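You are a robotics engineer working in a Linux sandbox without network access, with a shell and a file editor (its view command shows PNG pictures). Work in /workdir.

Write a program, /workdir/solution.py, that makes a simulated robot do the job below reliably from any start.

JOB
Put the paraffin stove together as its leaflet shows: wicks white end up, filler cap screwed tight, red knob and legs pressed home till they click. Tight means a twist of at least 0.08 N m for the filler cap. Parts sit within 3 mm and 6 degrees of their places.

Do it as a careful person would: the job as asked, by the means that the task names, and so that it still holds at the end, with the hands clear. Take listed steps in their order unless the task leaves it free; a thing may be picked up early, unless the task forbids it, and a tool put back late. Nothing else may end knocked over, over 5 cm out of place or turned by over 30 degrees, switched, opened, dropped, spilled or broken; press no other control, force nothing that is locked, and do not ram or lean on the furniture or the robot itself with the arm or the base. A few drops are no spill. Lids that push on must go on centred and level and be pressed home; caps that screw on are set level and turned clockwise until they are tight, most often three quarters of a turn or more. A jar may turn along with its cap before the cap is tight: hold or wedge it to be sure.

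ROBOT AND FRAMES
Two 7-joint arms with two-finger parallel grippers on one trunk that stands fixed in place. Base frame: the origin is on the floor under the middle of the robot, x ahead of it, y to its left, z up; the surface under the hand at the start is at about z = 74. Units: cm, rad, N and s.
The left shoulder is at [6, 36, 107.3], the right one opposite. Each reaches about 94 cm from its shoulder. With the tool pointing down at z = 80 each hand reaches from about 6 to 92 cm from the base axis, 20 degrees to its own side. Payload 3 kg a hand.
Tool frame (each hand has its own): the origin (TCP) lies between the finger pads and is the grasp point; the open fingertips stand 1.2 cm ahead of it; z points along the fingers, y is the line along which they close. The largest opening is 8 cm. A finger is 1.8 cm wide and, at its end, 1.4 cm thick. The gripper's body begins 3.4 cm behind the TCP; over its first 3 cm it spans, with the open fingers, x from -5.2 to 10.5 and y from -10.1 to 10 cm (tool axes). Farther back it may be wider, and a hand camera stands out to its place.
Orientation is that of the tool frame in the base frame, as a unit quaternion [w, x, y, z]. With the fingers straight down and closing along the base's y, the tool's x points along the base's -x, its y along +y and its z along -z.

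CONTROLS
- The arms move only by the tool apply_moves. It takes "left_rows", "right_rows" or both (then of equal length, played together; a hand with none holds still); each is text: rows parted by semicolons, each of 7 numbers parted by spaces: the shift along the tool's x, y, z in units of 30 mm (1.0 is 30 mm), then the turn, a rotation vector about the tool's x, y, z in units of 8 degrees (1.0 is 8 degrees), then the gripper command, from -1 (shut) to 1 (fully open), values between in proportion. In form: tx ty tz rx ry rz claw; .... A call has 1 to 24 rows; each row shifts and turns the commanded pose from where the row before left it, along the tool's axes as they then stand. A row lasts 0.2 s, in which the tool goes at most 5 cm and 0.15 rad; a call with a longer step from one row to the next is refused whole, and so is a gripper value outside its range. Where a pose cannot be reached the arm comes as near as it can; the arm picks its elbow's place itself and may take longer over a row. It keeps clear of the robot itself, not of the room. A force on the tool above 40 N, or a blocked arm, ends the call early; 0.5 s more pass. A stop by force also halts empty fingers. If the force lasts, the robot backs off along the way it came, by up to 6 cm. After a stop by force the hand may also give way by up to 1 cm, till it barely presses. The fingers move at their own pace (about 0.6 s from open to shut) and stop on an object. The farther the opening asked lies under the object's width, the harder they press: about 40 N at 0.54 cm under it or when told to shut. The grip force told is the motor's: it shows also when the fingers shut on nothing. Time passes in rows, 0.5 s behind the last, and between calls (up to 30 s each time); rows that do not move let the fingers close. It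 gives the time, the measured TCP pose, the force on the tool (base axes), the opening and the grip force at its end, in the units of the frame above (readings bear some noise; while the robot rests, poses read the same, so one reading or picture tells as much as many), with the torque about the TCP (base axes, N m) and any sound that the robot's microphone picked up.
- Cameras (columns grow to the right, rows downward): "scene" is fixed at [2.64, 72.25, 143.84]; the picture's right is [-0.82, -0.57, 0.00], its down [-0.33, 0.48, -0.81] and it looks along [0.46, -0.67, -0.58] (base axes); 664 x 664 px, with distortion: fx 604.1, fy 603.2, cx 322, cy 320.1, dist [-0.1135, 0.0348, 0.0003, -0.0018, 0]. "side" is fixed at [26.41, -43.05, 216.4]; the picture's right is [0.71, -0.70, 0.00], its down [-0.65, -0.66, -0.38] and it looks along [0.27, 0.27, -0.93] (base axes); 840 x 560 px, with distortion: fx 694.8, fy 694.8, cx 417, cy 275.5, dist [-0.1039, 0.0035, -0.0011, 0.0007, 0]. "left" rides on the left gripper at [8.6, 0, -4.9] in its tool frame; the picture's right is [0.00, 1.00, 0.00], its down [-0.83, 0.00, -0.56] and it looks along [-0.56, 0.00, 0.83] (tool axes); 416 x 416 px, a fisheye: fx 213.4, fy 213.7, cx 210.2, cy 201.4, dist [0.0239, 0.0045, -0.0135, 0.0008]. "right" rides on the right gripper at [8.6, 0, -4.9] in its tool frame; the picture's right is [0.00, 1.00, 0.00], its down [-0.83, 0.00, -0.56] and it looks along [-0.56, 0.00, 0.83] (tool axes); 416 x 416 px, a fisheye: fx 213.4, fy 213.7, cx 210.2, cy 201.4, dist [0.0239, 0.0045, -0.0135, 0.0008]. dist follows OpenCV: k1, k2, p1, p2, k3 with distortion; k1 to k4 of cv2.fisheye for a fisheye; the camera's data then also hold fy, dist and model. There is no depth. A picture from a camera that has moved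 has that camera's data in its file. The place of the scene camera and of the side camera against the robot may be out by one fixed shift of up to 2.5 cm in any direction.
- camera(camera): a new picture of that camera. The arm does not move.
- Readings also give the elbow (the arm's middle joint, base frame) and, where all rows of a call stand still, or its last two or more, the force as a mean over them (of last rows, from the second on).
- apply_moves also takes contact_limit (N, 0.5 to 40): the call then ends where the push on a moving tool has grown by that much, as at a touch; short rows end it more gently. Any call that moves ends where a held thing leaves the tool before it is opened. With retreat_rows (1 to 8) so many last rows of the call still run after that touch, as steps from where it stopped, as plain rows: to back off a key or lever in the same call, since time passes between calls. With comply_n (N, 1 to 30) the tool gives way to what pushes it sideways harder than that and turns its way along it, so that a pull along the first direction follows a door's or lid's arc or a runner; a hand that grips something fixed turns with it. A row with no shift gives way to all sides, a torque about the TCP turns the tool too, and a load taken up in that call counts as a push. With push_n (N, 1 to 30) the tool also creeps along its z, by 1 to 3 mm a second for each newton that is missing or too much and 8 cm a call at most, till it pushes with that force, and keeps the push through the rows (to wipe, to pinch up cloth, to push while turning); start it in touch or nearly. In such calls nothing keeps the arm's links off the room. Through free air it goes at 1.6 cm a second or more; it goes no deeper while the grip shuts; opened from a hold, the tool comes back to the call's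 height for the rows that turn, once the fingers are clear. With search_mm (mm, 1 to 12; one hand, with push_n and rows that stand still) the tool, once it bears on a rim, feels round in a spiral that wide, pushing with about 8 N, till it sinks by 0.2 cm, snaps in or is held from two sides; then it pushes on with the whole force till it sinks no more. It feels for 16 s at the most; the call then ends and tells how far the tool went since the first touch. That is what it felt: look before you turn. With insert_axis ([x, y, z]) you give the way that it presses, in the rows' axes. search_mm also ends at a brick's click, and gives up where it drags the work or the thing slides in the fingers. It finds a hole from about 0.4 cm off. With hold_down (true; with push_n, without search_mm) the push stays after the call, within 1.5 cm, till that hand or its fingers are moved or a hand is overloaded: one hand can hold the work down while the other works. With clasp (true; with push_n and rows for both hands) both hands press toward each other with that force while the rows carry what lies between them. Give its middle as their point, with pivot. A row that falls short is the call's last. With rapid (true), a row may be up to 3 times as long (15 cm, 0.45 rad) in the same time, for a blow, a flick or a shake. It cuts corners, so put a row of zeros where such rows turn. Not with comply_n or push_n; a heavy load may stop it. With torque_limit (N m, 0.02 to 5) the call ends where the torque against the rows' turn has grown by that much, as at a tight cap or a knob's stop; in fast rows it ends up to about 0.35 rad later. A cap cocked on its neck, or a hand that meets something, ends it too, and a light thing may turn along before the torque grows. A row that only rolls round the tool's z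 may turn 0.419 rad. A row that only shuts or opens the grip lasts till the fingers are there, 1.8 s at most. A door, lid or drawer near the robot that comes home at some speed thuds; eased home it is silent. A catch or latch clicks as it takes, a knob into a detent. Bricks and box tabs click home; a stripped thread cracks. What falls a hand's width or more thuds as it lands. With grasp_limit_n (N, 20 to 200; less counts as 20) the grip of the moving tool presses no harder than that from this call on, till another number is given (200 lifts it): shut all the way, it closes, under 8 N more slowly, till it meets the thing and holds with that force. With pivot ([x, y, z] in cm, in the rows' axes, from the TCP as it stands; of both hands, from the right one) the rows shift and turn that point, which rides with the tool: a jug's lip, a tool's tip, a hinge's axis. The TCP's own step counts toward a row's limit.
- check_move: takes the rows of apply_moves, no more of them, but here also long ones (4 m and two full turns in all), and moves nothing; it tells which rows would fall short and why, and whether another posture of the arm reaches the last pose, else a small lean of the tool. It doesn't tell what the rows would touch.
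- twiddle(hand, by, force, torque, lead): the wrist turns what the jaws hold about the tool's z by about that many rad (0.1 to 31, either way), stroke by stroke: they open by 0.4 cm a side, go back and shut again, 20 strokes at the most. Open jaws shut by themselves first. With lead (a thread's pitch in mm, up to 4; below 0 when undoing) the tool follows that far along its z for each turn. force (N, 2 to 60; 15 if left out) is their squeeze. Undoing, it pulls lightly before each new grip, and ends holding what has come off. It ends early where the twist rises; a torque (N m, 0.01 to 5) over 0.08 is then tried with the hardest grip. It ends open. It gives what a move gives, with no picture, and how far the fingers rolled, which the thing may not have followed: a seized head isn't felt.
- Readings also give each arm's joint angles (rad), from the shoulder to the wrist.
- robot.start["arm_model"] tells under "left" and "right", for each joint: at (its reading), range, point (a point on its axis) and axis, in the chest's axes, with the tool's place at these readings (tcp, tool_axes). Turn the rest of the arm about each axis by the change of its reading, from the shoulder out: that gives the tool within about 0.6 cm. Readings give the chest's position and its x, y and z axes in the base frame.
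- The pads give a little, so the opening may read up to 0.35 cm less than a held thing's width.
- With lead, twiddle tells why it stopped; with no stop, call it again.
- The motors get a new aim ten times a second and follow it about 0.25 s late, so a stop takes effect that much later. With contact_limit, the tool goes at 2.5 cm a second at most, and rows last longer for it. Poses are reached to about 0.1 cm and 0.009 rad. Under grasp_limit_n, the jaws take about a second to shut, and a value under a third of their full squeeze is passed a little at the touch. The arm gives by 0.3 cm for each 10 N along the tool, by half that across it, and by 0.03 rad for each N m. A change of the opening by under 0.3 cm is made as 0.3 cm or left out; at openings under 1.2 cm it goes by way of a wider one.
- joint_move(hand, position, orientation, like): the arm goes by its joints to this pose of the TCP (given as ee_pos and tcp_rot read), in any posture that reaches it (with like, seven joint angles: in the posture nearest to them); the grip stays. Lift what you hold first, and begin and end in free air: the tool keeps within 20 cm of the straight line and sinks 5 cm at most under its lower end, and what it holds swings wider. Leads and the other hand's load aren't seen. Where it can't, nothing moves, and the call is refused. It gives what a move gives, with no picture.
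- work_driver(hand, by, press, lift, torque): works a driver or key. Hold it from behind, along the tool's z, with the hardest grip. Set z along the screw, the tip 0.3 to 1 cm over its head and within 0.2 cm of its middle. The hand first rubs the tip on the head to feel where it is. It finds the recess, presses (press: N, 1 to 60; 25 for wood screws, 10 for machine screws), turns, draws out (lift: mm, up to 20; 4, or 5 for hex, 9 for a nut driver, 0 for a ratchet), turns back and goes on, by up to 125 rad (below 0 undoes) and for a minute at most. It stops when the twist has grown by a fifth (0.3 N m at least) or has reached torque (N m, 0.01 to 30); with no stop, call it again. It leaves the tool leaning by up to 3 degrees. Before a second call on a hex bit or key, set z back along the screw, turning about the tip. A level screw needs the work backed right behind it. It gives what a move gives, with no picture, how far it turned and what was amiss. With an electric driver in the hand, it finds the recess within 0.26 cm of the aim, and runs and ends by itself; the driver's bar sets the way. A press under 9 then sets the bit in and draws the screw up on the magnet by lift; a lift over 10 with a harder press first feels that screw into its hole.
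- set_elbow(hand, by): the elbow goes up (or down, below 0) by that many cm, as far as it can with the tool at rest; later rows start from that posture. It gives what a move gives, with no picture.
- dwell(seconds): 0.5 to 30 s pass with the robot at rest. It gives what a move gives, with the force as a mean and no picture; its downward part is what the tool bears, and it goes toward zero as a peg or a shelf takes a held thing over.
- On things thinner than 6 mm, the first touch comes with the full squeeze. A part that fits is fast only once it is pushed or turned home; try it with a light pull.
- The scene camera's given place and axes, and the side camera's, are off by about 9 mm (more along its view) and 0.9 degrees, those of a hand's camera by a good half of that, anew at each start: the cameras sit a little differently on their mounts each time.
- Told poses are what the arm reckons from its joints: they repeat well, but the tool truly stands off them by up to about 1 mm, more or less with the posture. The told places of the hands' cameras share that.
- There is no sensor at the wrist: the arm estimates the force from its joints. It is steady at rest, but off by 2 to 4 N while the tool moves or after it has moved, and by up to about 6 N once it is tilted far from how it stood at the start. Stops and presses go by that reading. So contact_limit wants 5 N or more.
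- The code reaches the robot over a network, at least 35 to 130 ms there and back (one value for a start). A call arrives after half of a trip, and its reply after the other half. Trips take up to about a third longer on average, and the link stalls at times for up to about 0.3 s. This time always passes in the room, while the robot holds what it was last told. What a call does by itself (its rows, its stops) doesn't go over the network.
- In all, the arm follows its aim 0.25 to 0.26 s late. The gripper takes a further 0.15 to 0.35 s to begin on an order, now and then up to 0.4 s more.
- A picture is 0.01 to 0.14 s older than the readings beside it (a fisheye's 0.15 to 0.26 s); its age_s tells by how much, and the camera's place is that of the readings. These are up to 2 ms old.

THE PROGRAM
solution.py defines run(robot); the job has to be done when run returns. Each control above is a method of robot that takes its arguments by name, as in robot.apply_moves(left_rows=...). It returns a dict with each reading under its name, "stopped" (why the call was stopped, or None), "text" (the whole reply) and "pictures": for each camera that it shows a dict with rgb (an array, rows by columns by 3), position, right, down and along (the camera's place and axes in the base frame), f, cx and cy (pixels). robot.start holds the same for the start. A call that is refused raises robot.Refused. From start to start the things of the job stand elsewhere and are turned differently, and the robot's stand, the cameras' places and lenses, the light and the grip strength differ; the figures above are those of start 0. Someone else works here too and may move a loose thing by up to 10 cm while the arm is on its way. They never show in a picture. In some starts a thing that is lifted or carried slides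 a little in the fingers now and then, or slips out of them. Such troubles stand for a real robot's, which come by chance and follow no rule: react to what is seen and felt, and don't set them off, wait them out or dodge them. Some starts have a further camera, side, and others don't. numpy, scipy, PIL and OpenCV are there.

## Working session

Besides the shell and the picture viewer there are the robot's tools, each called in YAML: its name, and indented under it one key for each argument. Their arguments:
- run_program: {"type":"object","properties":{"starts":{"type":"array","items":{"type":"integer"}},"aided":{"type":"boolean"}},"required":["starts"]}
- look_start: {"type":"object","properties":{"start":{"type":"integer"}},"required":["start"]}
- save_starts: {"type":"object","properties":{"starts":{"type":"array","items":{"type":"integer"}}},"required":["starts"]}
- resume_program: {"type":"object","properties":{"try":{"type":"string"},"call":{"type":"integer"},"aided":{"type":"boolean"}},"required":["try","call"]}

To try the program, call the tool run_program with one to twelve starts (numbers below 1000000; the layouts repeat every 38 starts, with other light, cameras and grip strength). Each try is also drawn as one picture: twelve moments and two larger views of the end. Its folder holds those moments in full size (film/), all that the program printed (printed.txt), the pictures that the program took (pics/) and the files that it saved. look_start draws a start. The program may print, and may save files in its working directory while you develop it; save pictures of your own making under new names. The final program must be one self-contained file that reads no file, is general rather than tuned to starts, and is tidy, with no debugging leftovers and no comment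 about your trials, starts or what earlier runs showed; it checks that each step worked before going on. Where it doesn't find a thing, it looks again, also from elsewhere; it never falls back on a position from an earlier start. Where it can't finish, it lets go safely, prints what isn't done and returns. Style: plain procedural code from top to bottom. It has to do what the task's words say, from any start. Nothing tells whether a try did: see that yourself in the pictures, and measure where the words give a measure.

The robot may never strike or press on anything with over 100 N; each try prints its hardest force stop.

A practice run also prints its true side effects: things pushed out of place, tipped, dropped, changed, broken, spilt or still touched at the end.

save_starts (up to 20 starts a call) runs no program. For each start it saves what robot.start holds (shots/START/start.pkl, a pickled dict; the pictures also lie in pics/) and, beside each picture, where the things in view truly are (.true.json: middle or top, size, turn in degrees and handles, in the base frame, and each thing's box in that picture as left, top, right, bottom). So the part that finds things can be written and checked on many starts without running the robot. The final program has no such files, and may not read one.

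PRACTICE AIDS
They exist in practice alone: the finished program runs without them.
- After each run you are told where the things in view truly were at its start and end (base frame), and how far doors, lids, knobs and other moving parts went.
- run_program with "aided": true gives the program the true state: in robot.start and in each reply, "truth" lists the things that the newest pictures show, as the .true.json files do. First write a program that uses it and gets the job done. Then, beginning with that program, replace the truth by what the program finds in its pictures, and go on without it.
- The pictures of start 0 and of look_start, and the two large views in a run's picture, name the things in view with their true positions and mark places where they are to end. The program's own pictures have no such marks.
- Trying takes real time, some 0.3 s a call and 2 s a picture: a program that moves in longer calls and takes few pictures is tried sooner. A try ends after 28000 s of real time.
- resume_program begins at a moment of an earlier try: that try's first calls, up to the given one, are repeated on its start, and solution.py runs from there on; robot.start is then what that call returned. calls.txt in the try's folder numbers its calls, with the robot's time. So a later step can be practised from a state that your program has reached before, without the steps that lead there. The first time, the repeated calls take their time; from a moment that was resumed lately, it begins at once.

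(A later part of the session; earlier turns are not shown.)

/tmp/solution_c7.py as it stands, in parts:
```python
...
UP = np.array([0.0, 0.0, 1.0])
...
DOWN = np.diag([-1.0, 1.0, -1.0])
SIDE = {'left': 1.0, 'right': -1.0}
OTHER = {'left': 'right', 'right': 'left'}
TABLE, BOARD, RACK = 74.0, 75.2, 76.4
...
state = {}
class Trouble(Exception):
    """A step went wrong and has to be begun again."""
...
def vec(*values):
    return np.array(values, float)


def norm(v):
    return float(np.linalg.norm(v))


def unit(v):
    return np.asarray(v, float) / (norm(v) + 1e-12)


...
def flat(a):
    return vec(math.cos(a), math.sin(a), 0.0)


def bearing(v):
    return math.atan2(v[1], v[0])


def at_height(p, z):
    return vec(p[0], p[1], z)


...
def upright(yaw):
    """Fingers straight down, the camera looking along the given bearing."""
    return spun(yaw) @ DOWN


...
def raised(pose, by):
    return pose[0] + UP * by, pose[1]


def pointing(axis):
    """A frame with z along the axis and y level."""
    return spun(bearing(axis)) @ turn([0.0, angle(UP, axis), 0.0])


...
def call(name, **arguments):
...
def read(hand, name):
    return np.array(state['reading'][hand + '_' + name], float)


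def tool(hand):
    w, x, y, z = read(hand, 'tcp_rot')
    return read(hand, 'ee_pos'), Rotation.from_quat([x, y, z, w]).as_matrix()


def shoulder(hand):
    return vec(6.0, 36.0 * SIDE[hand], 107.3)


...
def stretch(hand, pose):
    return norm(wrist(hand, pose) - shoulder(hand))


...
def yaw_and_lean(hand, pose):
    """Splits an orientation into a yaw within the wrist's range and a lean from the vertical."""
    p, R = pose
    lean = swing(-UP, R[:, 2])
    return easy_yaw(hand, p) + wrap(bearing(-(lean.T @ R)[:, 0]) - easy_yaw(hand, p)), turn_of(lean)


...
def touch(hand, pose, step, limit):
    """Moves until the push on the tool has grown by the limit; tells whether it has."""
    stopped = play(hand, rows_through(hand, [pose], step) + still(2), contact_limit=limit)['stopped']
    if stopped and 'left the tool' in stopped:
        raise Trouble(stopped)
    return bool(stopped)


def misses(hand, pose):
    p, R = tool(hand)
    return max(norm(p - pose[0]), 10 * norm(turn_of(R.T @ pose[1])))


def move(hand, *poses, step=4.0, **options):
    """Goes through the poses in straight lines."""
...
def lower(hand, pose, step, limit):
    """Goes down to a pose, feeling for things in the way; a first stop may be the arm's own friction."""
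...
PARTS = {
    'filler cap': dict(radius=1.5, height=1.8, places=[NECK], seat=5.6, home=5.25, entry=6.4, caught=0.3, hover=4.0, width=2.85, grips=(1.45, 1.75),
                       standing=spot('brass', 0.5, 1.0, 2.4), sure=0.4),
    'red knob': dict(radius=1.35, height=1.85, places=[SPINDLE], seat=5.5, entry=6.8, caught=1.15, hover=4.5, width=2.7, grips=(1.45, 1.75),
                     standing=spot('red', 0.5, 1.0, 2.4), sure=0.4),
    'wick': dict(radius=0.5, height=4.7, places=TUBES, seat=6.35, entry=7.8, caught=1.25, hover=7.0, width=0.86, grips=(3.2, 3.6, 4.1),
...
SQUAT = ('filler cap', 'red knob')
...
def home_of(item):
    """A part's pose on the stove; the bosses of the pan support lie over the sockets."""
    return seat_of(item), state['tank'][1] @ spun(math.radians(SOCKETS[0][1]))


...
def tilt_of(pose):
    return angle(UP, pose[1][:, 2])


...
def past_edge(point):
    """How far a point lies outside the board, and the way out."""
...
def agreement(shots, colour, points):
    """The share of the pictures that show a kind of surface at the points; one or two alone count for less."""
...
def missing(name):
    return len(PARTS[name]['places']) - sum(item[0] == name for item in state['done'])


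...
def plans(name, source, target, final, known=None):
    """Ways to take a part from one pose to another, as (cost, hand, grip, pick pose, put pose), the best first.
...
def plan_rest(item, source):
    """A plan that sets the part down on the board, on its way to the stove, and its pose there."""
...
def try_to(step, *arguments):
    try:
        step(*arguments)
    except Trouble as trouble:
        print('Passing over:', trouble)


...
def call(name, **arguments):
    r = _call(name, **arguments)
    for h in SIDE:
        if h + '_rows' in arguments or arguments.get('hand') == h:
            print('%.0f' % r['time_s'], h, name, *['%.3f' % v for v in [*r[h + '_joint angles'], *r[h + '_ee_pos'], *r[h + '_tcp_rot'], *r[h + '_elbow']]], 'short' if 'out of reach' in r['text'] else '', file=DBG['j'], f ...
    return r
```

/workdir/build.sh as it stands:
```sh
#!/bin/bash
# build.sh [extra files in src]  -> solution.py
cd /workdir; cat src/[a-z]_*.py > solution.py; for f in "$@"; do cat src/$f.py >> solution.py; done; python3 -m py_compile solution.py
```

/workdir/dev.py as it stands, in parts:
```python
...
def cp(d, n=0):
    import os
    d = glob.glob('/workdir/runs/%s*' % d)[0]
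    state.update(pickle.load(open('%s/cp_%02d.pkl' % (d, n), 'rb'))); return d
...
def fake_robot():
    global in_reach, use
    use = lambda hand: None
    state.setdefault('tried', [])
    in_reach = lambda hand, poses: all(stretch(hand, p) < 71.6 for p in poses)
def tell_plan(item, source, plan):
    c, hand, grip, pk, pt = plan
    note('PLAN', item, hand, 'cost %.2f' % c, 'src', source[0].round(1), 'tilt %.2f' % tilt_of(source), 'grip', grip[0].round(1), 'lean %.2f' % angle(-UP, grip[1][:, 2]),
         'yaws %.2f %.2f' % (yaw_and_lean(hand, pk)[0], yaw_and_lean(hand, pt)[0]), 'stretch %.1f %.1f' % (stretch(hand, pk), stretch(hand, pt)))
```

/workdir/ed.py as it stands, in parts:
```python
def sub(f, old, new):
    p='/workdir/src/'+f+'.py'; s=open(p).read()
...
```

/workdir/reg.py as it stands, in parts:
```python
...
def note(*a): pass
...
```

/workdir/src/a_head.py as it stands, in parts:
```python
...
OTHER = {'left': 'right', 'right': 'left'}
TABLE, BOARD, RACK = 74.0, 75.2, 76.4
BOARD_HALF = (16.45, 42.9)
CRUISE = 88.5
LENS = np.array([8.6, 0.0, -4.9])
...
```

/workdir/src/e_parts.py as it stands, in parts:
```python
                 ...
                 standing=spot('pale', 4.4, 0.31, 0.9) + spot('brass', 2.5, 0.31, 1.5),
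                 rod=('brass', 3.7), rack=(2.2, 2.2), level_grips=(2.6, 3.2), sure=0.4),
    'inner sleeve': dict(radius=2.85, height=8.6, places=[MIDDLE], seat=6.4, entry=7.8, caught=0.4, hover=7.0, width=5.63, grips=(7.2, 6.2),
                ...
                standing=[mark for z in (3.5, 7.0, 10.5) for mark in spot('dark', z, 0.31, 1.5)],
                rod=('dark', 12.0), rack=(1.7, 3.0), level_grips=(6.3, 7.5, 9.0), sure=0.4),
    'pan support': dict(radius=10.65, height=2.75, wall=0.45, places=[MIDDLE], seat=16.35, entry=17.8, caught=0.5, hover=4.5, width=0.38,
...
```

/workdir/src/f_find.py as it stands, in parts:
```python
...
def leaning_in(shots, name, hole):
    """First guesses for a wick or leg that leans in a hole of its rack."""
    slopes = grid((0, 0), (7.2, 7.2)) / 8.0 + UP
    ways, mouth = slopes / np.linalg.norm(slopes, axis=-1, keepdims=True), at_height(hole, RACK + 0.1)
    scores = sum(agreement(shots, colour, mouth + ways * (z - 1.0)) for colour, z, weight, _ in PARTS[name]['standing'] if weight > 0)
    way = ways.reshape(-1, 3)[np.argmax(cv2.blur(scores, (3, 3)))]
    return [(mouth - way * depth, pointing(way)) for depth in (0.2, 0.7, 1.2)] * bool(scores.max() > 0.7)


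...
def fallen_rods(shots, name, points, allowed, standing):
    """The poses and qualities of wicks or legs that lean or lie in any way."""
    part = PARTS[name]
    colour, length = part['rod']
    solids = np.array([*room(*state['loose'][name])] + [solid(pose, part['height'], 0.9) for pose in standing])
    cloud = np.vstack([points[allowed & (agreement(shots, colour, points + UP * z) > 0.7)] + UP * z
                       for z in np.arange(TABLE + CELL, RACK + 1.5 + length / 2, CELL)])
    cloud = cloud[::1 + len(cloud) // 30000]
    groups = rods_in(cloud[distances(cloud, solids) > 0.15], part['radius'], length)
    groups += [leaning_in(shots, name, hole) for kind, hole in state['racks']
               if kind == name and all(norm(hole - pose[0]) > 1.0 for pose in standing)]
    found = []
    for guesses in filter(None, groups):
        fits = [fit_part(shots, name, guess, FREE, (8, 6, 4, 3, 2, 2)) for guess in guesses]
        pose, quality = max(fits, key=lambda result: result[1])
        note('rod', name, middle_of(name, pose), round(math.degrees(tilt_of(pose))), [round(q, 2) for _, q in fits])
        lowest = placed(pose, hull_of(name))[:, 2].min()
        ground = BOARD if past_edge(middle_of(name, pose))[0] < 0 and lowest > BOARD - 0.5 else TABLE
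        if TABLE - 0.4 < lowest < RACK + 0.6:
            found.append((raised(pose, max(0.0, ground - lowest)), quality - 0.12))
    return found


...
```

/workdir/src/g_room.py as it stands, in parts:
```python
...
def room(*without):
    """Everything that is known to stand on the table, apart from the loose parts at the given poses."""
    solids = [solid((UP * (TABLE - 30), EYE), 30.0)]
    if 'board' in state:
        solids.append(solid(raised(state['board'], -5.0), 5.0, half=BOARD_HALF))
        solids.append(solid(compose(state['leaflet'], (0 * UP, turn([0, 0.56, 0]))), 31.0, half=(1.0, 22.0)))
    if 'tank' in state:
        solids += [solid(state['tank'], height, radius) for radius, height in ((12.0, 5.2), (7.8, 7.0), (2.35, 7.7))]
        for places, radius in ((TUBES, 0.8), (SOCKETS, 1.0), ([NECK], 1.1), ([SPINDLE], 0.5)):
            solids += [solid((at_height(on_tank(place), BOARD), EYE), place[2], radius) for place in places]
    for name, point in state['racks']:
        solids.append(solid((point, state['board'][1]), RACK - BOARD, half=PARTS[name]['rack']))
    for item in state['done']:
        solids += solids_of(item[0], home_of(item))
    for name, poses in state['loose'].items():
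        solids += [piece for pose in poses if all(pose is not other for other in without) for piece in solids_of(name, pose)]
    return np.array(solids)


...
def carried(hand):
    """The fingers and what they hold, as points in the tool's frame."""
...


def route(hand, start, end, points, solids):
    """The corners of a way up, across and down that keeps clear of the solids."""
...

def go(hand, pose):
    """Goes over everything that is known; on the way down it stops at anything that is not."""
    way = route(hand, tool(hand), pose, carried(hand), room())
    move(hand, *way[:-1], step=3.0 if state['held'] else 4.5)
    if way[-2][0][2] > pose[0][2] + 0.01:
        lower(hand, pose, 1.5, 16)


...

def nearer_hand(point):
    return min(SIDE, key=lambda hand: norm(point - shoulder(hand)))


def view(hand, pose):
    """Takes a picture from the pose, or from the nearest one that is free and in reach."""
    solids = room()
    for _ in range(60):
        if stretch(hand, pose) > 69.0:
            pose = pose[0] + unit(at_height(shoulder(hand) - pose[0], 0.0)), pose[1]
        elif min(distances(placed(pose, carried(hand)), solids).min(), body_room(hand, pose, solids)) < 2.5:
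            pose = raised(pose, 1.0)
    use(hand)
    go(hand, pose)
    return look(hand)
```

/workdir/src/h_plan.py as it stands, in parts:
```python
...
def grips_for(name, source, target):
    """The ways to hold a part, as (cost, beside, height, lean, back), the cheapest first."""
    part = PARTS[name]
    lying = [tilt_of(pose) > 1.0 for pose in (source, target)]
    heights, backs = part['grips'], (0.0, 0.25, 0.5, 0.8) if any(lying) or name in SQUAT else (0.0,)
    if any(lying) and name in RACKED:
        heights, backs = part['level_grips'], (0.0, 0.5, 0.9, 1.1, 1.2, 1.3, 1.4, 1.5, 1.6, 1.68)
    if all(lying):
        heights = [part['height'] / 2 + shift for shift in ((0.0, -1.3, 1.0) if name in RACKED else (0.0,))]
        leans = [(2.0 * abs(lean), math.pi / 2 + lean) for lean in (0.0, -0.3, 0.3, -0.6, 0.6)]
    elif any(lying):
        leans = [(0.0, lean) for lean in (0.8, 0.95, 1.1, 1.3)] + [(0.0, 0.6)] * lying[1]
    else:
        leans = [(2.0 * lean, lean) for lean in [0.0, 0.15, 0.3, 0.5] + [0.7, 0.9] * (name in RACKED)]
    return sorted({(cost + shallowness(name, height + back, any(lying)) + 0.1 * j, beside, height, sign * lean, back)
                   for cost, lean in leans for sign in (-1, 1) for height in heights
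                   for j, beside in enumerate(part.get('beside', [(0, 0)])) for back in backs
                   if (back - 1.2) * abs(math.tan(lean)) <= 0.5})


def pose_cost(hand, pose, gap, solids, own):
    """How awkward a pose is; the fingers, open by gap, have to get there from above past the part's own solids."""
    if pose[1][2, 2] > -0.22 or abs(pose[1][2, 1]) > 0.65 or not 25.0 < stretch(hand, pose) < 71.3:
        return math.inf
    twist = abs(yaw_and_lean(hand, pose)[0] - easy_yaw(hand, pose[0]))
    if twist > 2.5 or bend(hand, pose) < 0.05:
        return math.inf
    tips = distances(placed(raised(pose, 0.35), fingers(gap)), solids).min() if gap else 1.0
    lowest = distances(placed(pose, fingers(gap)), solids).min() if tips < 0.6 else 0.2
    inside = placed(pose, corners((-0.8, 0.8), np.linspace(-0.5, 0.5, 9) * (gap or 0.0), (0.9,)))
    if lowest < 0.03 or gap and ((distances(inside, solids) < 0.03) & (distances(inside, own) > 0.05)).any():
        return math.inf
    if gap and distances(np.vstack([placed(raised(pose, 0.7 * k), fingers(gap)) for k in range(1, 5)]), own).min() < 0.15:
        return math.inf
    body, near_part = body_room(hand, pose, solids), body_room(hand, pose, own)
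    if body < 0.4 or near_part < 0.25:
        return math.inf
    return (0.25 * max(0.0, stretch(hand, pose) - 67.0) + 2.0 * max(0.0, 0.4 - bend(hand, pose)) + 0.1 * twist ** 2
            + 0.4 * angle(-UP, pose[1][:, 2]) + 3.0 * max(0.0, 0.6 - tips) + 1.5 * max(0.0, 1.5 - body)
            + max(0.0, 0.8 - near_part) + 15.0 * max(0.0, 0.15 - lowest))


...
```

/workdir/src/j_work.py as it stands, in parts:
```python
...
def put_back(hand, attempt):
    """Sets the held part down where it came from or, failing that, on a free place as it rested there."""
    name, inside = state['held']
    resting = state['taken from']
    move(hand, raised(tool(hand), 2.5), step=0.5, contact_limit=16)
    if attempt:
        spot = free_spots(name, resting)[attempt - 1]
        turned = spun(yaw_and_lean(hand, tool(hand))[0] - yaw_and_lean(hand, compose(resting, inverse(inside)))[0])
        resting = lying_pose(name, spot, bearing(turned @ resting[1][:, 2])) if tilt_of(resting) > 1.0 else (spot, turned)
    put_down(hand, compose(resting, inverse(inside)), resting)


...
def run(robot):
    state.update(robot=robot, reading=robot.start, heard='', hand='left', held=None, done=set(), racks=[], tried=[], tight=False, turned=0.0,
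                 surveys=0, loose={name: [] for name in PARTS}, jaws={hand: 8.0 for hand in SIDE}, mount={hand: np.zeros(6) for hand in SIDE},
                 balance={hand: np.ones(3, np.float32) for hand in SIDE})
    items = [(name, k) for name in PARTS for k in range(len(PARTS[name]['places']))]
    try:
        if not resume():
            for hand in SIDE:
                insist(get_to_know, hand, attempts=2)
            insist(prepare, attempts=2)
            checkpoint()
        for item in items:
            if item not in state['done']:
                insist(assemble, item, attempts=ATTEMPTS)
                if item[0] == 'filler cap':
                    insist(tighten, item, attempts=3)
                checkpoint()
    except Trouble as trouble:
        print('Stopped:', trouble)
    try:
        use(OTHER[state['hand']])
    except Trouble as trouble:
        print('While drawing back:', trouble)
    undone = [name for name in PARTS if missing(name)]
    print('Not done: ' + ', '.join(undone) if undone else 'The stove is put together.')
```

```bash
cd /workdir && cp -r src /tmp/src_c7 && cat > /tmp/edit.py <<'E'
exec(open('/workdir/ed.py').read())
sub('a_head','TABLE, BOARD, RACK = 74.0, 75.2, 76.4','TABLE, BOARD = 74.0, 75.2')
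sub('a_head','CRUISE = 88.5','CRUISE, ALOFT = 88.5, 120.0')
sub('e_parts','rack=(2.2, 2.2)','rack=(2.2, 2.2, 1.2)')
sub('e_parts','rack=(1.7, 3.0)','rack=(2.05, 2.75, 2.0)')
sub('g_room',"RACK - BOARD, half=PARTS[name]['rack']))","PARTS[name]['rack'][2], half=PARTS[name]['rack'][:2]))")
sub('f_find',"""    ways, mouth = slopes / np.linalg.norm(slopes, axis=-1, keepdims=True), at_height(hole, RACK + 0.1)
    scores = sum(agreement(shots, colour, mouth + ways * (z - 1.0)) for colour, z, weight, _ in PARTS[name]['standing'] if weight > 0)
    way = ways.reshape(-1, 3)[np.argmax(cv2.blur(scores, (3, 3)))]
    return [(mouth - way * depth, pointing(way)) for depth in (0.2, 0.7, 1.2)] * bool(scores.max() > 0.7)""",
"""    deepest = PARTS[name]['rack'][2]
    ways, mouth = slopes / np.linalg.norm(slopes, axis=-1, keepdims=True), hole + UP * (deepest + 0.1)
    scores = sum(agreement(shots, colour, mouth + ways * (z - 1.0)) for colour, z, weight, _ in PARTS[name]['standing'] if weight > 0)
    way = ways.reshape(-1, 3)[np.argmax(cv2.blur(scores, (3, 3)))]
    return [(mouth - way * depth, pointing(way)) for depth in np.arange(0.2, deepest + 0.1, 0.5)] * bool(scores.max() > 0.7)""")
sub('f_find',"RACK + 1.5 + length / 2","BOARD + 3.0 + length / 2")
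sub('f_find',"lowest < RACK + 0.6","lowest < BOARD + 2.6")
src=open('/workdir/src/g_room.py').read()
a=src.index('def go(hand, pose):'); b=src.index('def nearer_hand')
src=src[:a]+'''def glide(hand, pose):
    """Goes over everything that is known; on the way down it stops at anything that is not."""
    way = route(hand, tool(hand), pose, carried(hand), room())
    move(hand, *way[:-1], step=3.0 if state['held'] else 4.5)
    if way[-2][0][2] > pose[0][2] + 0.01:
        lower(hand, pose, 1.5, 16)


def is_aloft(pose):
    return pose[0][2] > ALOFT - 1.0


def aloft(hand, pose):
    """A pose high in free air, on the way from the shoulder to the given one."""
    p = at_height(shoulder(hand) + 45.0 * flat(bearing(pose[0] - shoulder(hand))), ALOFT)
    return pose if is_aloft(pose) else (p, upright(yaw_and_lean(hand, pose)[0]))


def wound_up(hand):
    return abs(read(hand, 'joint angles')[2]) > 1.1


def unwind(hand, pose):
    """Goes by the joints to a pose aloft and ends with the elbow upright."""
    way, yaw = bearing(pose[0] - shoulder(hand)), yaw_and_lean(hand, pose)[0]
    call('joint_move', hand=hand, position=list(pose[0]), orientation=list(np.roll(Rotation.from_matrix(pose[1]).as_quat(), 1)),
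         like=[-SIDE[hand] * way, -0.2, 0.0, 2.1, 0.0, 1.4, SIDE[hand] * (yaw - way)])
    note('unwind', read(hand, 'joint angles'), tool(hand)[0], state['held'] and state['held'][0], state['reading']['stopped'])
    if state['reading']['stopped']:
        raise Trouble(state['reading']['stopped'])


def go(hand, pose):
    """Goes to a pose; long ways are made by the joints, since straight ones wind the arm up."""
    if is_aloft(pose) or is_aloft(tool(hand)) or wound_up(hand):
        if not is_aloft(tool(hand)):
            glide(hand, aloft(hand, tool(hand)))
        try_to(unwind, hand, aloft(hand, pose))
    if misses(hand, pose) > 0.15:
        glide(hand, pose)


def park(hand):
    """Brings the hand well away from the work."""
    rest = vec(32.0, 56.0 * SIDE[hand], ALOFT + 2.0), DOWN
    if misses(hand, rest) > 3.0:
        go(hand, rest)


def use(hand):
    """Takes the other hand out of the way and makes this one ready."""
    park(OTHER[hand])
    state['hand'] = hand
    if wound_up(hand):
        go(hand, aloft(hand, tool(hand)))


'''+src[b:]
open('/workdir/src/g_room.py','w').write(src)
sub('g_room',"""        if stretch(hand, pose) > 69.0:
            pose = pose[0] + unit(at_height(shoulder(hand) - pose[0], 0.0)), pose[1]
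""","""        inward = unit(at_height(shoulder(hand) - pose[0], 0.0))
        if not 23.0 < stretch(hand, pose) < 69.0:
            pose = pose[0] + inward * np.sign(stretch(hand, pose) - 46.0), pose[1]
""")
sub('j_work',"    move(hand, raised(tool(hand), 2.5), step=0.5, contact_limit=16)\n    if attempt:","    touch(hand, raised(tool(hand), 2.5), 0.5, 16)\n    if attempt:")
sub('j_work',"""    try:
        use(OTHER[state['hand']])
    except Trouble as trouble:
        print('While drawing back:', trouble)
    undone = [name for name in PARTS if missing(name)]
""","""    for hand in (state['hand'], OTHER[state['hand']]):
        try_to(park, hand)
    undone = [name for name in PARTS if missing(name) or name == 'filler cap' and not state['tight']]
""")
E
cat ed.py; python3 /tmp/edit.py && grep -n "rest_pose\|RACK\b" src/[a-z]_*.py; ./build.sh dbg; (python3 reg.py 035_start13 032_start0 033_start16 035_start24 &  python3 reg.py 026_start6 021_start17 2>&1; wait)
```

```text
def sub(f, old, new):
    p='/workdir/src/'+f+'.py'; s=open(p).read()
    assert s.count(old)==1, (f, s.count(old), old)
    open(p,'w').write(s.replace(old,new))
def fun(f, name, new):
    """replaces a whole top-level function"""
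    import re
    p='/workdir/src/'+f+'.py'; s=open(p).read()
    m=re.search(r'^def %s\(.*?(?=^\n\n(?:def |# |[A-Z_]+ = )|\Z)'%name, s, re.S|re.M); assert m, name
    tail='\n\n' if m.end()==len(s) else ''
    open(p,'w').write(s[:m.start()]+new.strip('\n')+'\n'+tail+s[m.end():])
026_start6 4.0 T4 red knob NONE 0.8 0.8 0.7 0.7 0.8 0.7 0.8 0.8 2.1 0.7 0.6 0.5 0.6 0.7 0.7
035_start13 1.4 T4 9.2 2.2 0.7 2.3 0.7 2.3 0.7 2.5 2.1 0.7 0.6 0.6 1.2 1.2 1.0 0.7
021_start17 fille:rest8.3 T2 3.8 0.7 0.7 2.1 0.7 3.2 0.6 1.8 0.8 0.7 0.8 0.7 0.6 1.4 2.3 1.1
032_start0 fille:rest3.1 T4 2.8 0.7 0.7 0.8 0.7 0.8 0.8 2.6 0.8 inner:rest4.7 0.7 0.5 0.7 0.5 0.5 0.8
033_start16 2.0 T4 6.1 0.9 0.9 0.8 0.8 0.9 0.8 1.5 1.1 0.7 0.6 0.6 0.5 0.5 0.7 0.7
035_start24 3.1 T4 3.8 0.7 0.6 0.6 0.6 0.7 0.7 0.7 1.9 0.6 0.8 0.7 0.7 0.6 0.7 0.9
```

```bash
cd /workdir && cat > /tmp/kn.py <<'E'
exec(open('/workdir/dev.py').read()); fake_robot()
for d in sys.argv[1:]:
    cp(d,0); state['tried']=[]
    state['loose']['filler cap']=[]; state['done'].add(('filler cap',0))
    src=state['loose']['red knob'][0]
    legs=sorted(state['loose']['leg'],key=lambda p:p[0][1])
    print(d,'knob',src[0],'tilt',round(tilt_of(src),2),'rel',(src[0]-legs[1][0])@state['board'][1],'tank',state['tank'][0], 'edge',past_edge(src[0])[0])
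    f=plans('red knob',src,home_of(('red knob',0)),True)
    for p in f[:2]: tell_plan('direct',src,p)
    for p,t in plan_rest(('red knob',0),src): tell_plan('rest',src,p)
E
python3 /tmp/kn.py 026_start6 035_start13 033_start16 021_start17 035_start24 032_start0; grep "PLAN ('red\|PLAN ('rest" runs/026_start6/log.txt; cat /tmp/why.py
```

```text
026_start6 knob [40.18  36.363 76.521] tilt 1.57 rel [-3.82  -1.882  1.321] tank [51.587  4.335 75.192] edge -0.6004899585319095
035_start13 knob [32.688 41.706 75.196] tilt 0.0 rel [-3.895 -2.236 -0.002] tank [44.929 10.362 75.193] edge -0.5264678963109688
PLAN direct right cost 9.17 src [32.7 41.7 75.2] tilt 0.00 grip [-0.4  0.   2.2] lean 0.50 yaws 0.21 -0.53 stretch 70.0 55.4
PLAN direct right cost 9.74 src [32.7 41.7 75.2] tilt 0.00 grip [-0.4  0.   2.2] lean 0.50 yaws 0.21 -0.36 stretch 70.0 53.7
PLAN rest right cost 8.81 src [32.7 41.7 75.2] tilt 0.00 grip [-0.4  0.   2.2] lean 0.50 yaws 0.21 2.79 stretch 70.0 64.2
033_start16 knob [40.354 35.541 75.202] tilt 0.0 rel [-3.798  4.666  0.002] tank [50.597 -3.197 75.202] edge -0.6688958513330672
PLAN direct right cost 6.05 src [40.4 35.5 75.2] tilt 0.00 grip [-0.1  0.   1.7] lean 0.50 yaws 0.01 -0.75 stretch 68.1 48.7
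PLAN direct right cost 6.14 src [40.4 35.5 75.2] tilt 0.00 grip [-0.1  0.   1.7] lean 0.50 yaws 0.01 -0.58 stretch 68.1 47.0
PLAN rest right cost 7.98 src [40.4 35.5 75.2] tilt 0.00 grip [-0.1  0.   1.7] lean 0.50 yaws 0.01 4.19 stretch 68.1 58.2
021_start17 knob [53.77  21.789 75.199] tilt 0.0 rel [-3.803 -2.207  0.001] tank [71.611 -5.133 75.212] edge -0.6692425771975472
PLAN direct right cost 3.82 src [53.8 21.8 75.2] tilt 0.00 grip [0.  0.  1.7] lean 0.15 yaws 3.11 2.62 stretch 65.2 66.8
PLAN direct right cost 3.83 src [53.8 21.8 75.2] tilt 0.00 grip [0.  0.  1.7] lean 0.15 yaws 3.11 2.45 stretch 65.2 67.2
PLAN rest right cost 3.60 src [53.8 21.8 75.2] tilt 0.00 grip [0.  0.  1.7] lean 0.15 yaws 3.11 1.75 stretch 65.2 60.7
035_start24 knob [54.755 39.478 75.205] tilt 0.0 rel [-4.393  2.482  0.004] tank [66.016  2.909 75.16 ] edge -0.041914956778512646
PLAN direct left cost 3.76 src [54.8 39.5 75.2] tilt 0.00 grip [-0.   0.   1.7] lean 0.15 yaws 0.02 -1.27 stretch 38.7 48.8
PLAN direct left cost 3.77 src [54.8 39.5 75.2] tilt 0.00 grip [-0.   0.   1.7] lean 0.15 yaws 0.02 -1.09 stretch 38.7 48.5
PLAN rest left cost 3.82 src [54.8 39.5 75.2] tilt 0.00 grip [0.  0.  1.7] lean 0.15 yaws -3.12 -1.05 stretch 38.7 47.8
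032_start0 knob [44.385 28.92  75.195] tilt 0.0 rel [-4.24  -7.801 -0.003] tank [68.942  7.279 75.161] edge -0.19014929868044916
PLAN direct right cost 2.77 src [44.4 28.9 75.2] tilt 0.00 grip [0.  0.  1.7] lean 0.15 yaws 2.97 1.00 stretch 66.4 60.5
PLAN direct right cost 2.78 src [44.4 28.9 75.2] tilt 0.00 grip [0.  0.  1.7] lean 0.15 yaws 2.97 0.83 stretch 66.4 60.6
PLAN rest right cost 2.76 src [44.4 28.9 75.2] tilt 0.00 grip [0.  0.  1.7] lean 0.15 yaws 2.97 1.92 stretch 66.4 56.2
 339 p36 PLAN ('red knob', 0) right cost 7.88 src [40.5  37.31 75.21] tilt 0.00 grip [-0.38  0.    2.15] lean 0.50 yaws 0.30 -0.55 stretch 67.5 53.2
 386 p40 PLAN ('red knob', 0) right cost 8.31 src [40.5  37.31 75.2 ] tilt 0.00 grip [-0.24  0.    1.89] lean 0.50 yaws 0.10 -0.55 stretch 69.0 53.2
 486 p54 PLAN ('red knob', 0) right cost 9.14 src [40.51 37.31 75.2 ] tilt 0.00 grip [-0.12  0.    1.67] lean 0.50 yaws 0.07 -0.73 stretch 69.3 55.0
exec(open('/workdir/dev.py').read()); fake_robot()
from collections import Counter
def note(*a): pass
def why(hand, pose, gap, solids, own):
    if pose[1][2, 2] > -0.22 or abs(pose[1][2, 1]) > 0.65: return 'ori'
    if not 25.0 < stretch(hand, pose) < 71.3: return 'reach'
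    twist = abs(yaw_and_lean(hand, pose)[0] - easy_yaw(hand, pose[0]))
    if twist > 2.5: return 'twist'
    if bend(hand, pose) < 0.05: return 'bend'
    D=each_distance(placed(pose, fingers(gap)), solids).min(1)
    tips = distances(placed(raised(pose, 0.35), fingers(gap)), solids).min()
    if tips < 0.6 and D.min() < 0.15: return 'tips%d'%D.argmin()
    if distances(np.vstack([placed(raised(pose, 0.7 * k), fingers(gap)) for k in range(1, 5)]), own).min() < 0.15: return 'own'
    if body_room(hand, pose, solids)<.4: return 'body'
    if body_room(hand, pose, own)<.25: return 'bodyown'
    return 'OK'
```

```bash
cd /workdir && cat > /tmp/edit.py <<'E'
exec(open('/workdir/ed.py').read())
sub('h_plan',"""    if all(lying):
        heights =""","""    besides = [(0, 0), (0.45, 0), (-0.45, 0)] if name in SQUAT and not any(lying) else part.get('beside', [(0, 0)])
    if all(lying):
        heights =""")
sub('h_plan',"enumerate(part.get('beside', [(0, 0)]))","enumerate(besides)")
sub('h_plan',"+ 0.1 * j, beside","+ (0.5 * bool(j) if name in SQUAT else 0.1 * j), beside")
sub('h_plan',"not 25.0 < stretch(hand, pose) < 71.3","not 21.5 < stretch(hand, pose) < 71.3")
sub('h_plan',"0.25 * max(0.0, stretch(hand, pose) - 67.0)","0.25 * max(0.0, abs(stretch(hand, pose) - 46.5) - 20.5)")
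E
python3 /tmp/edit.py; sed -i "s/^    src=state\['loose'\]\['red knob'\]\[0\]/    if 'start6' in d: state['loose']['red knob']=[(vec(40.5,37.31,75.2),EYE)]\n&/" /tmp/kn.py; time python3 /tmp/kn.py 026_start6 035_start13 033_start16 021_start17 035_start24 032_start0; sed -n '/^ 339/,/^ 5[3-9]/p' runs/026_start6/log.txt | grep -v stock | cut -c1-200
```

```text
026_start6 knob [40.5  37.31 75.2 ] tilt 0.0 rel [-3.529 -0.925  0.001] tank [51.587  4.335 75.192] edge -0.8914044823120459
PLAN direct right cost 5.84 src [40.5 37.3 75.2] tilt 0.00 grip [-0.6  0.   1.7] lean 0.50 yaws 0.00 -0.56 stretch 69.7 53.5
PLAN direct right cost 5.92 src [40.5 37.3 75.2] tilt 0.00 grip [-0.6  0.   1.7] lean 0.50 yaws 0.00 -0.73 stretch 69.7 55.2
PLAN rest right cost 7.68 src [40.5 37.3 75.2] tilt 0.00 grip [-0.6  0.   1.7] lean 0.50 yaws 0.00 0.00 stretch 69.7 56.7
035_start13 knob [32.688 41.706 75.196] tilt 0.0 rel [-3.895 -2.236 -0.002] tank [44.929 10.362 75.193] edge -0.5264678963109688
PLAN direct right cost 5.82 src [32.7 41.7 75.2] tilt 0.00 grip [-0.6  0.   1.7] lean 0.50 yaws 0.21 -0.53 stretch 70.0 55.5
PLAN direct right cost 6.19 src [32.7 41.7 75.2] tilt 0.00 grip [-0.6  0.   1.7] lean 0.50 yaws 0.21 -0.36 stretch 70.0 53.7
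PLAN rest right cost 5.65 src [32.7 41.7 75.2] tilt 0.00 grip [-0.6  0.   1.7] lean 0.50 yaws 0.21 2.79 stretch 70.0 64.4
033_start16 knob [40.354 35.541 75.202] tilt 0.0 rel [-3.798  4.666  0.002] tank [50.597 -3.197 75.202] edge -0.6688958513330672
PLAN direct right cost 4.95 src [40.4 35.5 75.2] tilt 0.00 grip [-0.6  0.   1.7] lean 0.50 yaws 0.01 -0.58 stretch 67.9 47.0
PLAN direct right cost 5.03 src [40.4 35.5 75.2] tilt 0.00 grip [-0.6  0.   1.7] lean 0.50 yaws 0.01 -0.75 stretch 67.9 48.7
PLAN rest right cost 7.04 src [40.4 35.5 75.2] tilt 0.00 grip [-0.4  0.   1.8] lean 0.50 yaws 0.01 0.00 stretch 67.9 50.1
021_start17 knob [53.77  21.789 75.199] tilt 0.0 rel [-3.803 -2.207  0.001] tank [71.611 -5.133 75.212] edge -0.6692425771975472
PLAN direct right cost 3.82 src [53.8 21.8 75.2] tilt 0.00 grip [0.  0.  1.7] lean 0.15 yaws 3.11 2.62 stretch 65.2 66.8
PLAN direct right cost 3.83 src [53.8 21.8 75.2] tilt 0.00 grip [0.  0.  1.7] lean 0.15 yaws 3.11 2.45 stretch 65.2 67.2
PLAN rest right cost 3.60 src [53.8 21.8 75.2] tilt 0.00 grip [0.  0.  1.7] lean 0.15 yaws 3.11 1.75 stretch 65.2 60.7
035_start24 knob [54.755 39.478 75.205] tilt 0.0 rel [-4.393  2.482  0.004] tank [66.016  2.909 75.16 ] edge -0.041914956778512646
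PLAN direct left cost 3.76 src [54.8 39.5 75.2] tilt 0.00 grip [-0.   0.   1.7] lean 0.15 yaws 0.02 -1.27 stretch 38.7 48.8
PLAN direct left cost 3.77 src [54.8 39.5 75.2] tilt 0.00 grip [-0.   0.   1.7] lean 0.15 yaws 0.02 -1.09 stretch 38.7 48.5
PLAN rest left cost 3.82 src [54.8 39.5 75.2] tilt 0.00 grip [0.  0.  1.7] lean 0.15 yaws -3.12 -1.05 stretch 38.7 47.8
032_start0 knob [44.385 28.92  75.195] tilt 0.0 rel [-4.24  -7.801 -0.003] tank [68.942  7.279 75.161] edge -0.19014929868044916
PLAN direct right cost 2.77 src [44.4 28.9 75.2] tilt 0.00 grip [0.  0.  1.7] lean 0.15 yaws 2.97 1.00 stretch 66.4 60.5
PLAN direct right cost 2.78 src [44.4 28.9 75.2] tilt 0.00 grip [0.  0.  1.7] lean 0.15 yaws 2.97 0.83 stretch 66.4 60.6
PLAN rest right cost 2.76 src [44.4 28.9 75.2] tilt 0.00 grip [0.  0.  1.7] lean 0.15 yaws 2.97 1.92 stretch 66.4 56.2
 339 p36 PLAN ('red knob', 0) right cost 7.88 src [40.5  37.31 75.21] tilt 0.00 grip [-0.38  0.    2.15] lean 0.50 yaws 0.30 -0.55 stretch 67.5 53.2
 352 p37 pick red knob [40.47 37.26 75.21] shift [-0.04 -0.05  0.  ] 0.64
 356 p37 TROUBLE (('red knob', 0),) stopped in row 4 (right hand): the force on the tool changed by as much as was asked; the commanded pose now lies on the row's line, as far along as the tool got 
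 386 p40 PLAN ('red knob', 0) right cost 8.31 src [40.5  37.31 75.2 ] tilt 0.00 grip [-0.24  0.    1.89] lean 0.50 yaws 0.10 -0.55 stretch 69.0 53.2
 398 p41 pick red knob [40.48 37.28 75.2 ] shift [-0.01 -0.03  0.  ] 0.55
 403 p41 TROUBLE (('red knob', 0),) stopped in row 4 (right hand): the force on the tool changed by as much as was asked; the commanded pose now lies on the row's line, as far along as the tool got 
 414 p41 NOTE untwist [-0.55 -0.8  -0.01  2.75 -0.01  1.19 -0.55] [ 32.04 -51.98 108.01] None
 486 p54 PLAN ('red knob', 0) right cost 9.14 src [40.51 37.31 75.2 ] tilt 0.00 grip [-0.12  0.    1.67] lean 0.50 yaws 0.07 -0.73 stretch 69.3 55.0
 498 p55 pick red knob [40.46 37.3  75.2 ] shift [-0.05 -0.01  0.  ] 0.62
 505 p55 grip 2.7
 516 p57 held [ 0.03  0.   -0.11] [ 0.   -0.05 -0.  ] 0.98
 516 p57 tank [51.55  4.31 75.18] shift [ 0.01  0.09 -0.  ] -0.0035 0.64
 520 p57   spy over [] thought [45.26 12.29 83.39] [([51.5, 4.4, 79.1], -92.0)]
 522 p57 touch [-0.01 -0.01  0.37]
 524 p57 press 16 [45.21 12.39 82.46] ['snap']
 537 p58 NOTE untwist [-0.54 -0.8  -0.01  2.75 -0.01  1.19 -0.55] [ 32.03 -52.03 108.  ] None
real	0m47.650s
user	0m47.764s
sys	0m0.068s
```

```bash
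cd /workdir && ./build.sh dbg && ls resume.txt 2>/dev/null
```

```text
(no output)
```

run_program:
  starts: [13,26,27,29,30]
  aided: true

```text
start 13: the program ran to its end; ended at 1050 s after 2069 calls; force stops 0; side effects: none; picture: runs/037_start13/film.png
truly, at the start (base frame, cm): stove tank middle [44.9, 10.4, 79.1], turned -90.0 degrees; wick middle [35.8, -7.1, 77.5], turned -90.0 degrees; wick middle [35.8, -11.1, 77.5], turned -90.0 degrees; wick middle [35.8, -15.1, 77.5], turned -90.0 degrees; wick middle [35.7, -19.1, 77.5], turned -90.0 degrees; wick middle [40.8, -7.1, 77.5], turned -90.0 degrees; wick middle [40.8, -11.1, 77.5], turned -90.0 degrees; wick middle [40.8, -15.1, 77.5], turned -90.0 degrees; heat shield middle [61.8, -32.3, 79.5], turned -48.0 degrees; wick middle [40.7, -19.1, 77.5], turned -90.0 degrees; inner flame sleeve middle [40.5, -25.1, 79.5], turned 162.0 degrees; outer flame sleeve middle [50.3, -11.5, 79.3], turned 23.0 degrees; pan support middle [60.1, 46.3, 76.5], turned 106.0 degrees; stove leg middle [36.6, 43.9, 81.5], turned -90.0 degrees; stove leg middle [36.5, 38.4, 81.5], turned -90.0 degrees; filler cap middle [35.6, 27.0, 76.1], turned -120.0 degrees
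truly, at the end (base frame, cm): stove tank middle [44.9, 10.3, 79.1], turned -90.0 degrees; wick middle [35.8, -7.1, 77.5], turned -90.0 degrees; wick middle [35.8, -11.1, 77.5], turned -90.0 degrees; wick middle [35.8, -15.1, 77.5], turned -90.0 degrees; wick middle [35.7, -19.1, 77.5], turned -90.0 degrees; wick middle [40.8, -7.1, 77.5], turned -90.0 degrees; wick middle [40.8, -11.1, 77.5], turned -90.0 degrees; wick middle [40.8, -15.1, 77.5], turned -90.0 degrees; heat shield middle [61.8, -32.3, 79.5], turned -48.0 degrees; wick middle [40.7, -19.1, 77.5], turned -90.0 degrees; inner flame sleeve middle [40.5, -25.1, 79.5], turned 162.0 degrees; outer flame sleeve middle [50.3, -11.5, 79.3], turned 23.0 degrees; pan support middle [60.1, 46.3, 76.5], turned 106.0 degrees; stove leg middle [36.6, 43.9, 81.5], turned -90.0 degrees; stove leg middle [36.5, 38.4, 81.5], turned -90.0 degrees; filler cap middle [38.4, 2.5, 81.4], turned -17.0 degrees
Trying again: there is no way to take the red knob
Trying again: there is no way to take the red knob
Trying again: there is no way to take the red knob
Trying again: there is no way to take the red knob
Trying again: there is no way to take the red knob
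Stopped: too many tries have failed
Not done: red knob, wick, inner sleeve, outer sleeve, heat shield, leg, pan support

start 26: the program ran to its end; ended at 2548 s after 1239 calls; force stops 0; side effects: none; picture: runs/037_start26/film.png
truly, at the start (base frame, cm): stove tank middle [54.5, 7.3, 79.1], turned -90.0 degrees; wick middle [45.6, -10.3, 77.5], turned -90.0 degrees; wick middle [45.6, -14.3, 77.5], turned -90.0 degrees; wick middle [45.7, -18.3, 77.5], turned -90.0 degrees; wick middle [45.7, -22.3, 77.5], turned -90.0 degrees; wick middle [50.6, -10.3, 77.5], turned -90.0 degrees; wick middle [50.6, -14.3, 77.5], turned -90.0 degrees; wick middle [50.7, -18.3, 77.5], turned -90.0 degrees; heat shield middle [71.4, -34.0, 79.6], turned -166.0 degrees; wick middle [50.7, -22.3, 77.5], turned -90.0 degrees; inner flame sleeve middle [47.9, -41.6, 76.8], turned 5.0 degrees; outer flame sleeve middle [76.1, -16.0, 79.1], turned -104.0 degrees; pan support middle [61.5, 42.0, 76.6], turned 89.0 degrees; stove leg middle [45.7, 40.7, 81.5], turned -90.0 degrees; stove leg middle [45.7, 35.2, 81.5], turned -90.0 degrees; filler cap middle [54.5, 24.4, 76.1], turned -12.0 degrees
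truly, at the end (base frame, cm): stove tank middle [54.5, 7.2, 79.1], turned -89.0 degrees; wick middle [58.1, 5.8, 83.9], turned -35.0 degrees; wick middle [55.9, 10.8, 83.9], turned -82.0 degrees; wick middle [50.8, 8.7, 83.9], turned -76.0 degrees; wick middle [53.0, 3.6, 83.9], turned -21.0 degrees; wick middle [56.0, 3.6, 83.9], turned -86.0 degrees; wick middle [58.1, 8.7, 83.9], turned -72.0 degrees; wick middle [53.0, 10.8, 83.9], turned -28.0 degrees; heat shield middle [54.5, 7.2, 86.3], turned -133.0 degrees; wick middle [50.9, 5.7, 83.9], turned -61.0 degrees; inner flame sleeve middle [54.5, 7.2, 85.9], turned 20.0 degrees; outer flame sleeve middle [54.5, 7.2, 85.7], turned -84.0 degrees; pan support middle [61.5, 42.0, 76.6], turned 89.0 degrees; stove leg middle [59.0, 15.2, 86.7], turned -152.0 degrees; stove leg middle [59.2, -0.7, 86.7], turned -112.0 degrees; filler cap middle [48.0, -0.7, 81.4], turned -5.0 degrees
Trying again: the leg has slipped out of the fingers
Trying again: no leg was found
Trying again: no leg was found
Trying again: no leg was found
Trying again: no leg was found
Stopped: too many tries have failed
Not done: leg, pan support

start 27: the program ran to its end; ended at 1236 s after 625 calls; force stops 0; side effects: none; picture: runs/037_start27/film.png
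truly, at the start (base frame, cm): stove tank middle [66.0, -0.7, 79.1], turned -93.0 degrees; wick middle [56.1, -17.7, 77.5], turned -93.0 degrees; wick middle [55.9, -21.7, 77.5], turned -93.0 degrees; wick middle [55.6, -25.7, 77.5], turned -93.0 degrees; wick middle [55.4, -29.7, 77.5], turned -93.0 degrees; wick middle [61.1, -18.0, 77.5], turned -93.0 degrees; wick middle [60.9, -22.0, 77.5], turned -93.0 degrees; wick middle [60.6, -26.0, 77.5], turned -93.0 degrees; heat shield middle [82.3, -43.6, 79.5], turned 2.0 degrees; wick middle [60.4, -30.0, 77.5], turned -93.0 degrees; inner flame sleeve middle [61.2, -39.0, 79.5], turned -41.0 degrees; outer flame sleeve middle [72.9, -24.2, 79.3], turned -168.0 degrees; pan support middle [81.2, 31.9, 76.6], turned -53.0 degrees; stove leg middle [59.4, 33.2, 81.5], turned -93.0 degrees; stove leg middle [59.1, 27.7, 81.5], turned -93.0 degrees; filler cap middle [53.2, 24.0, 75.5], turned -71.0 degrees
truly, at the end (base frame, cm): stove tank middle [66.0, -0.8, 79.1], turned -93.0 degrees; wick middle [69.6, -2.5, 83.9], turned -86.0 degrees; wick middle [67.7, 2.7, 83.9], turned -73.0 degrees; wick middle [62.5, 0.9, 83.9], turned -75.0 degrees; wick middle [64.3, -4.3, 83.9], turned -33.0 degrees; wick middle [67.3, -4.5, 83.9], turned -123.0 degrees; wick middle [69.7, 0.5, 83.9], turned -61.0 degrees; wick middle [64.8, 2.9, 83.9], turned -103.0 degrees; heat shield middle [66.0, -0.8, 86.3], turned 25.0 degrees; wick middle [62.4, -2.1, 83.9], turned -69.0 degrees; inner flame sleeve middle [66.1, -0.8, 85.9], turned -4.0 degrees; outer flame sleeve middle [66.0, -0.7, 85.7], turned -162.0 degrees; pan support middle [66.0, -0.8, 93.0], turned -94.0 degrees; stove leg middle [71.1, 6.9, 86.7], turned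 -147.0 degrees; stove leg middle [70.2, -9.0, 86.7], turned -89.0 degrees; filler cap middle [59.0, -8.2, 81.4], turned 34.0 degrees
The stove is put together.

start 29: the program ran to its end; ended at 1209 s after 606 calls; force stops 0; side effects: none; picture: runs/037_start29/film.png
truly, at the start (base frame, cm): stove tank middle [58.4, 2.4, 79.1], turned -88.0 degrees; wick middle [40.7, -15.9, 77.5], turned -92.0 degrees; wick middle [40.5, -19.9, 77.5], turned -92.0 degrees; wick middle [40.4, -23.9, 77.5], turned -92.0 degrees; wick middle [40.3, -27.9, 77.5], turned -92.0 degrees; wick middle [45.7, -16.0, 77.5], turned -92.0 degrees; wick middle [45.5, -20.0, 77.5], turned -92.0 degrees; wick middle [45.4, -24.0, 77.5], turned -92.0 degrees; heat shield middle [64.6, -39.9, 79.7], turned 25.0 degrees; wick middle [45.3, -28.0, 77.5], turned -92.0 degrees; inner flame sleeve middle [45.9, -35.0, 79.5], turned -96.0 degrees; outer flame sleeve middle [63.1, -17.5, 79.3], turned -92.0 degrees; pan support middle [61.9, 39.6, 76.6], turned 171.0 degrees; stove leg middle [42.6, 35.1, 81.5], turned -92.0 degrees; stove leg middle [42.4, 29.6, 81.5], turned -92.0 degrees; filler cap middle [40.6, 9.7, 76.1], turned 79.0 degrees
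truly, at the end (base frame, cm): stove tank middle [58.4, 2.4, 79.1], turned -88.0 degrees; wick middle [62.0, 1.0, 83.9], turned -78.0 degrees; wick middle [59.8, 6.0, 83.9], turned -64.0 degrees; wick middle [54.7, 3.8, 83.9], turned -78.0 degrees; wick middle [57.0, -1.3, 83.9], turned -39.0 degrees; wick middle [60.0, -1.2, 83.9], turned -79.0 degrees; wick middle [61.9, 4.0, 83.9], turned -68.0 degrees; wick middle [56.8, 5.9, 83.9], turned -23.0 degrees; heat shield middle [58.4, 2.3, 86.3], turned 53.0 degrees; wick middle [54.8, 0.8, 83.9], turned -46.0 degrees; inner flame sleeve middle [58.4, 2.4, 85.9], turned -58.0 degrees; outer flame sleeve middle [58.4, 2.4, 85.7], turned -84.0 degrees; pan support middle [58.4, 2.4, 92.9], turned 152.0 degrees; stove leg middle [62.7, 10.5, 86.7], turned -146.0 degrees; stove leg middle [63.2, -5.4, 86.7], turned -106.0 degrees; filler cap middle [52.1, -5.6, 81.4], turned 149.0 degrees
The stove is put together.

start 30: the program ran to its end; ended at 1461 s after 703 calls; force stops 0; side effects: none; picture: runs/037_start30/film.png
truly, at the start (base frame, cm): stove tank middle [55.2, 6.3, 79.1], turned -90.0 degrees; wick middle [46.2, -11.2, 77.5], turned -90.0 degrees; wick middle [46.3, -15.2, 77.5], turned -90.0 degrees; wick middle [46.3, -19.2, 77.5], turned -90.0 degrees; wick middle [46.3, -23.2, 77.5], turned -90.0 degrees; wick middle [51.2, -11.2, 77.5], turned -90.0 degrees; wick middle [51.3, -15.2, 77.5], turned -90.0 degrees; wick middle [51.3, -19.2, 77.5], turned -90.0 degrees; heat shield middle [67.4, -24.7, 80.0], turned 77.0 degrees; wick middle [51.3, -23.2, 77.5], turned -90.0 degrees; inner flame sleeve middle [52.8, -30.8, 79.5], turned -34.0 degrees; outer flame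 sleeve middle [76.7, -6.7, 79.1], turned 70.0 degrees; pan support middle [68.2, 31.5, 76.6], turned -6.0 degrees; stove leg middle [46.5, 39.8, 81.5], turned -90.0 degrees; stove leg middle [46.5, 34.3, 81.5], turned -90.0 degrees; filler cap middle [40.9, 43.1, 75.6], turned 85.0 degrees
truly, at the end (base frame, cm): stove tank middle [55.1, 6.3, 79.1], turned -90.0 degrees; wick middle [58.7, 4.7, 83.9], turned -40.0 degrees; wick middle [56.6, 9.9, 83.9], turned -80.0 degrees; wick middle [51.5, 7.7, 83.9], turned -78.0 degrees; wick middle [53.6, 2.6, 83.9], turned -37.0 degrees; wick middle [56.6, 2.7, 83.9], turned -85.0 degrees; wick middle [58.7, 7.7, 83.9], turned -90.0 degrees; wick middle [53.6, 9.8, 83.9], turned -63.0 degrees; heat shield middle [55.0, 6.3, 86.3], turned 94.0 degrees; wick middle [51.5, 4.8, 83.9], turned -130.0 degrees; inner flame sleeve middle [55.1, 6.3, 85.9], turned 1.0 degrees; outer flame sleeve middle [55.1, 6.3, 85.7], turned 57.0 degrees; pan support middle [55.1, 6.3, 92.9], turned -90.0 degrees; stove leg middle [59.7, 14.2, 86.7], turned -144.0 degrees; stove leg middle [59.7, -1.7, 86.7], turned -110.0 degrees; filler cap middle [48.5, -1.5, 81.4], turned -75.0 degrees
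Trying again: there is no way to take the filler cap
Trying again: there is no way to take the filler cap
The stove is put together.
```

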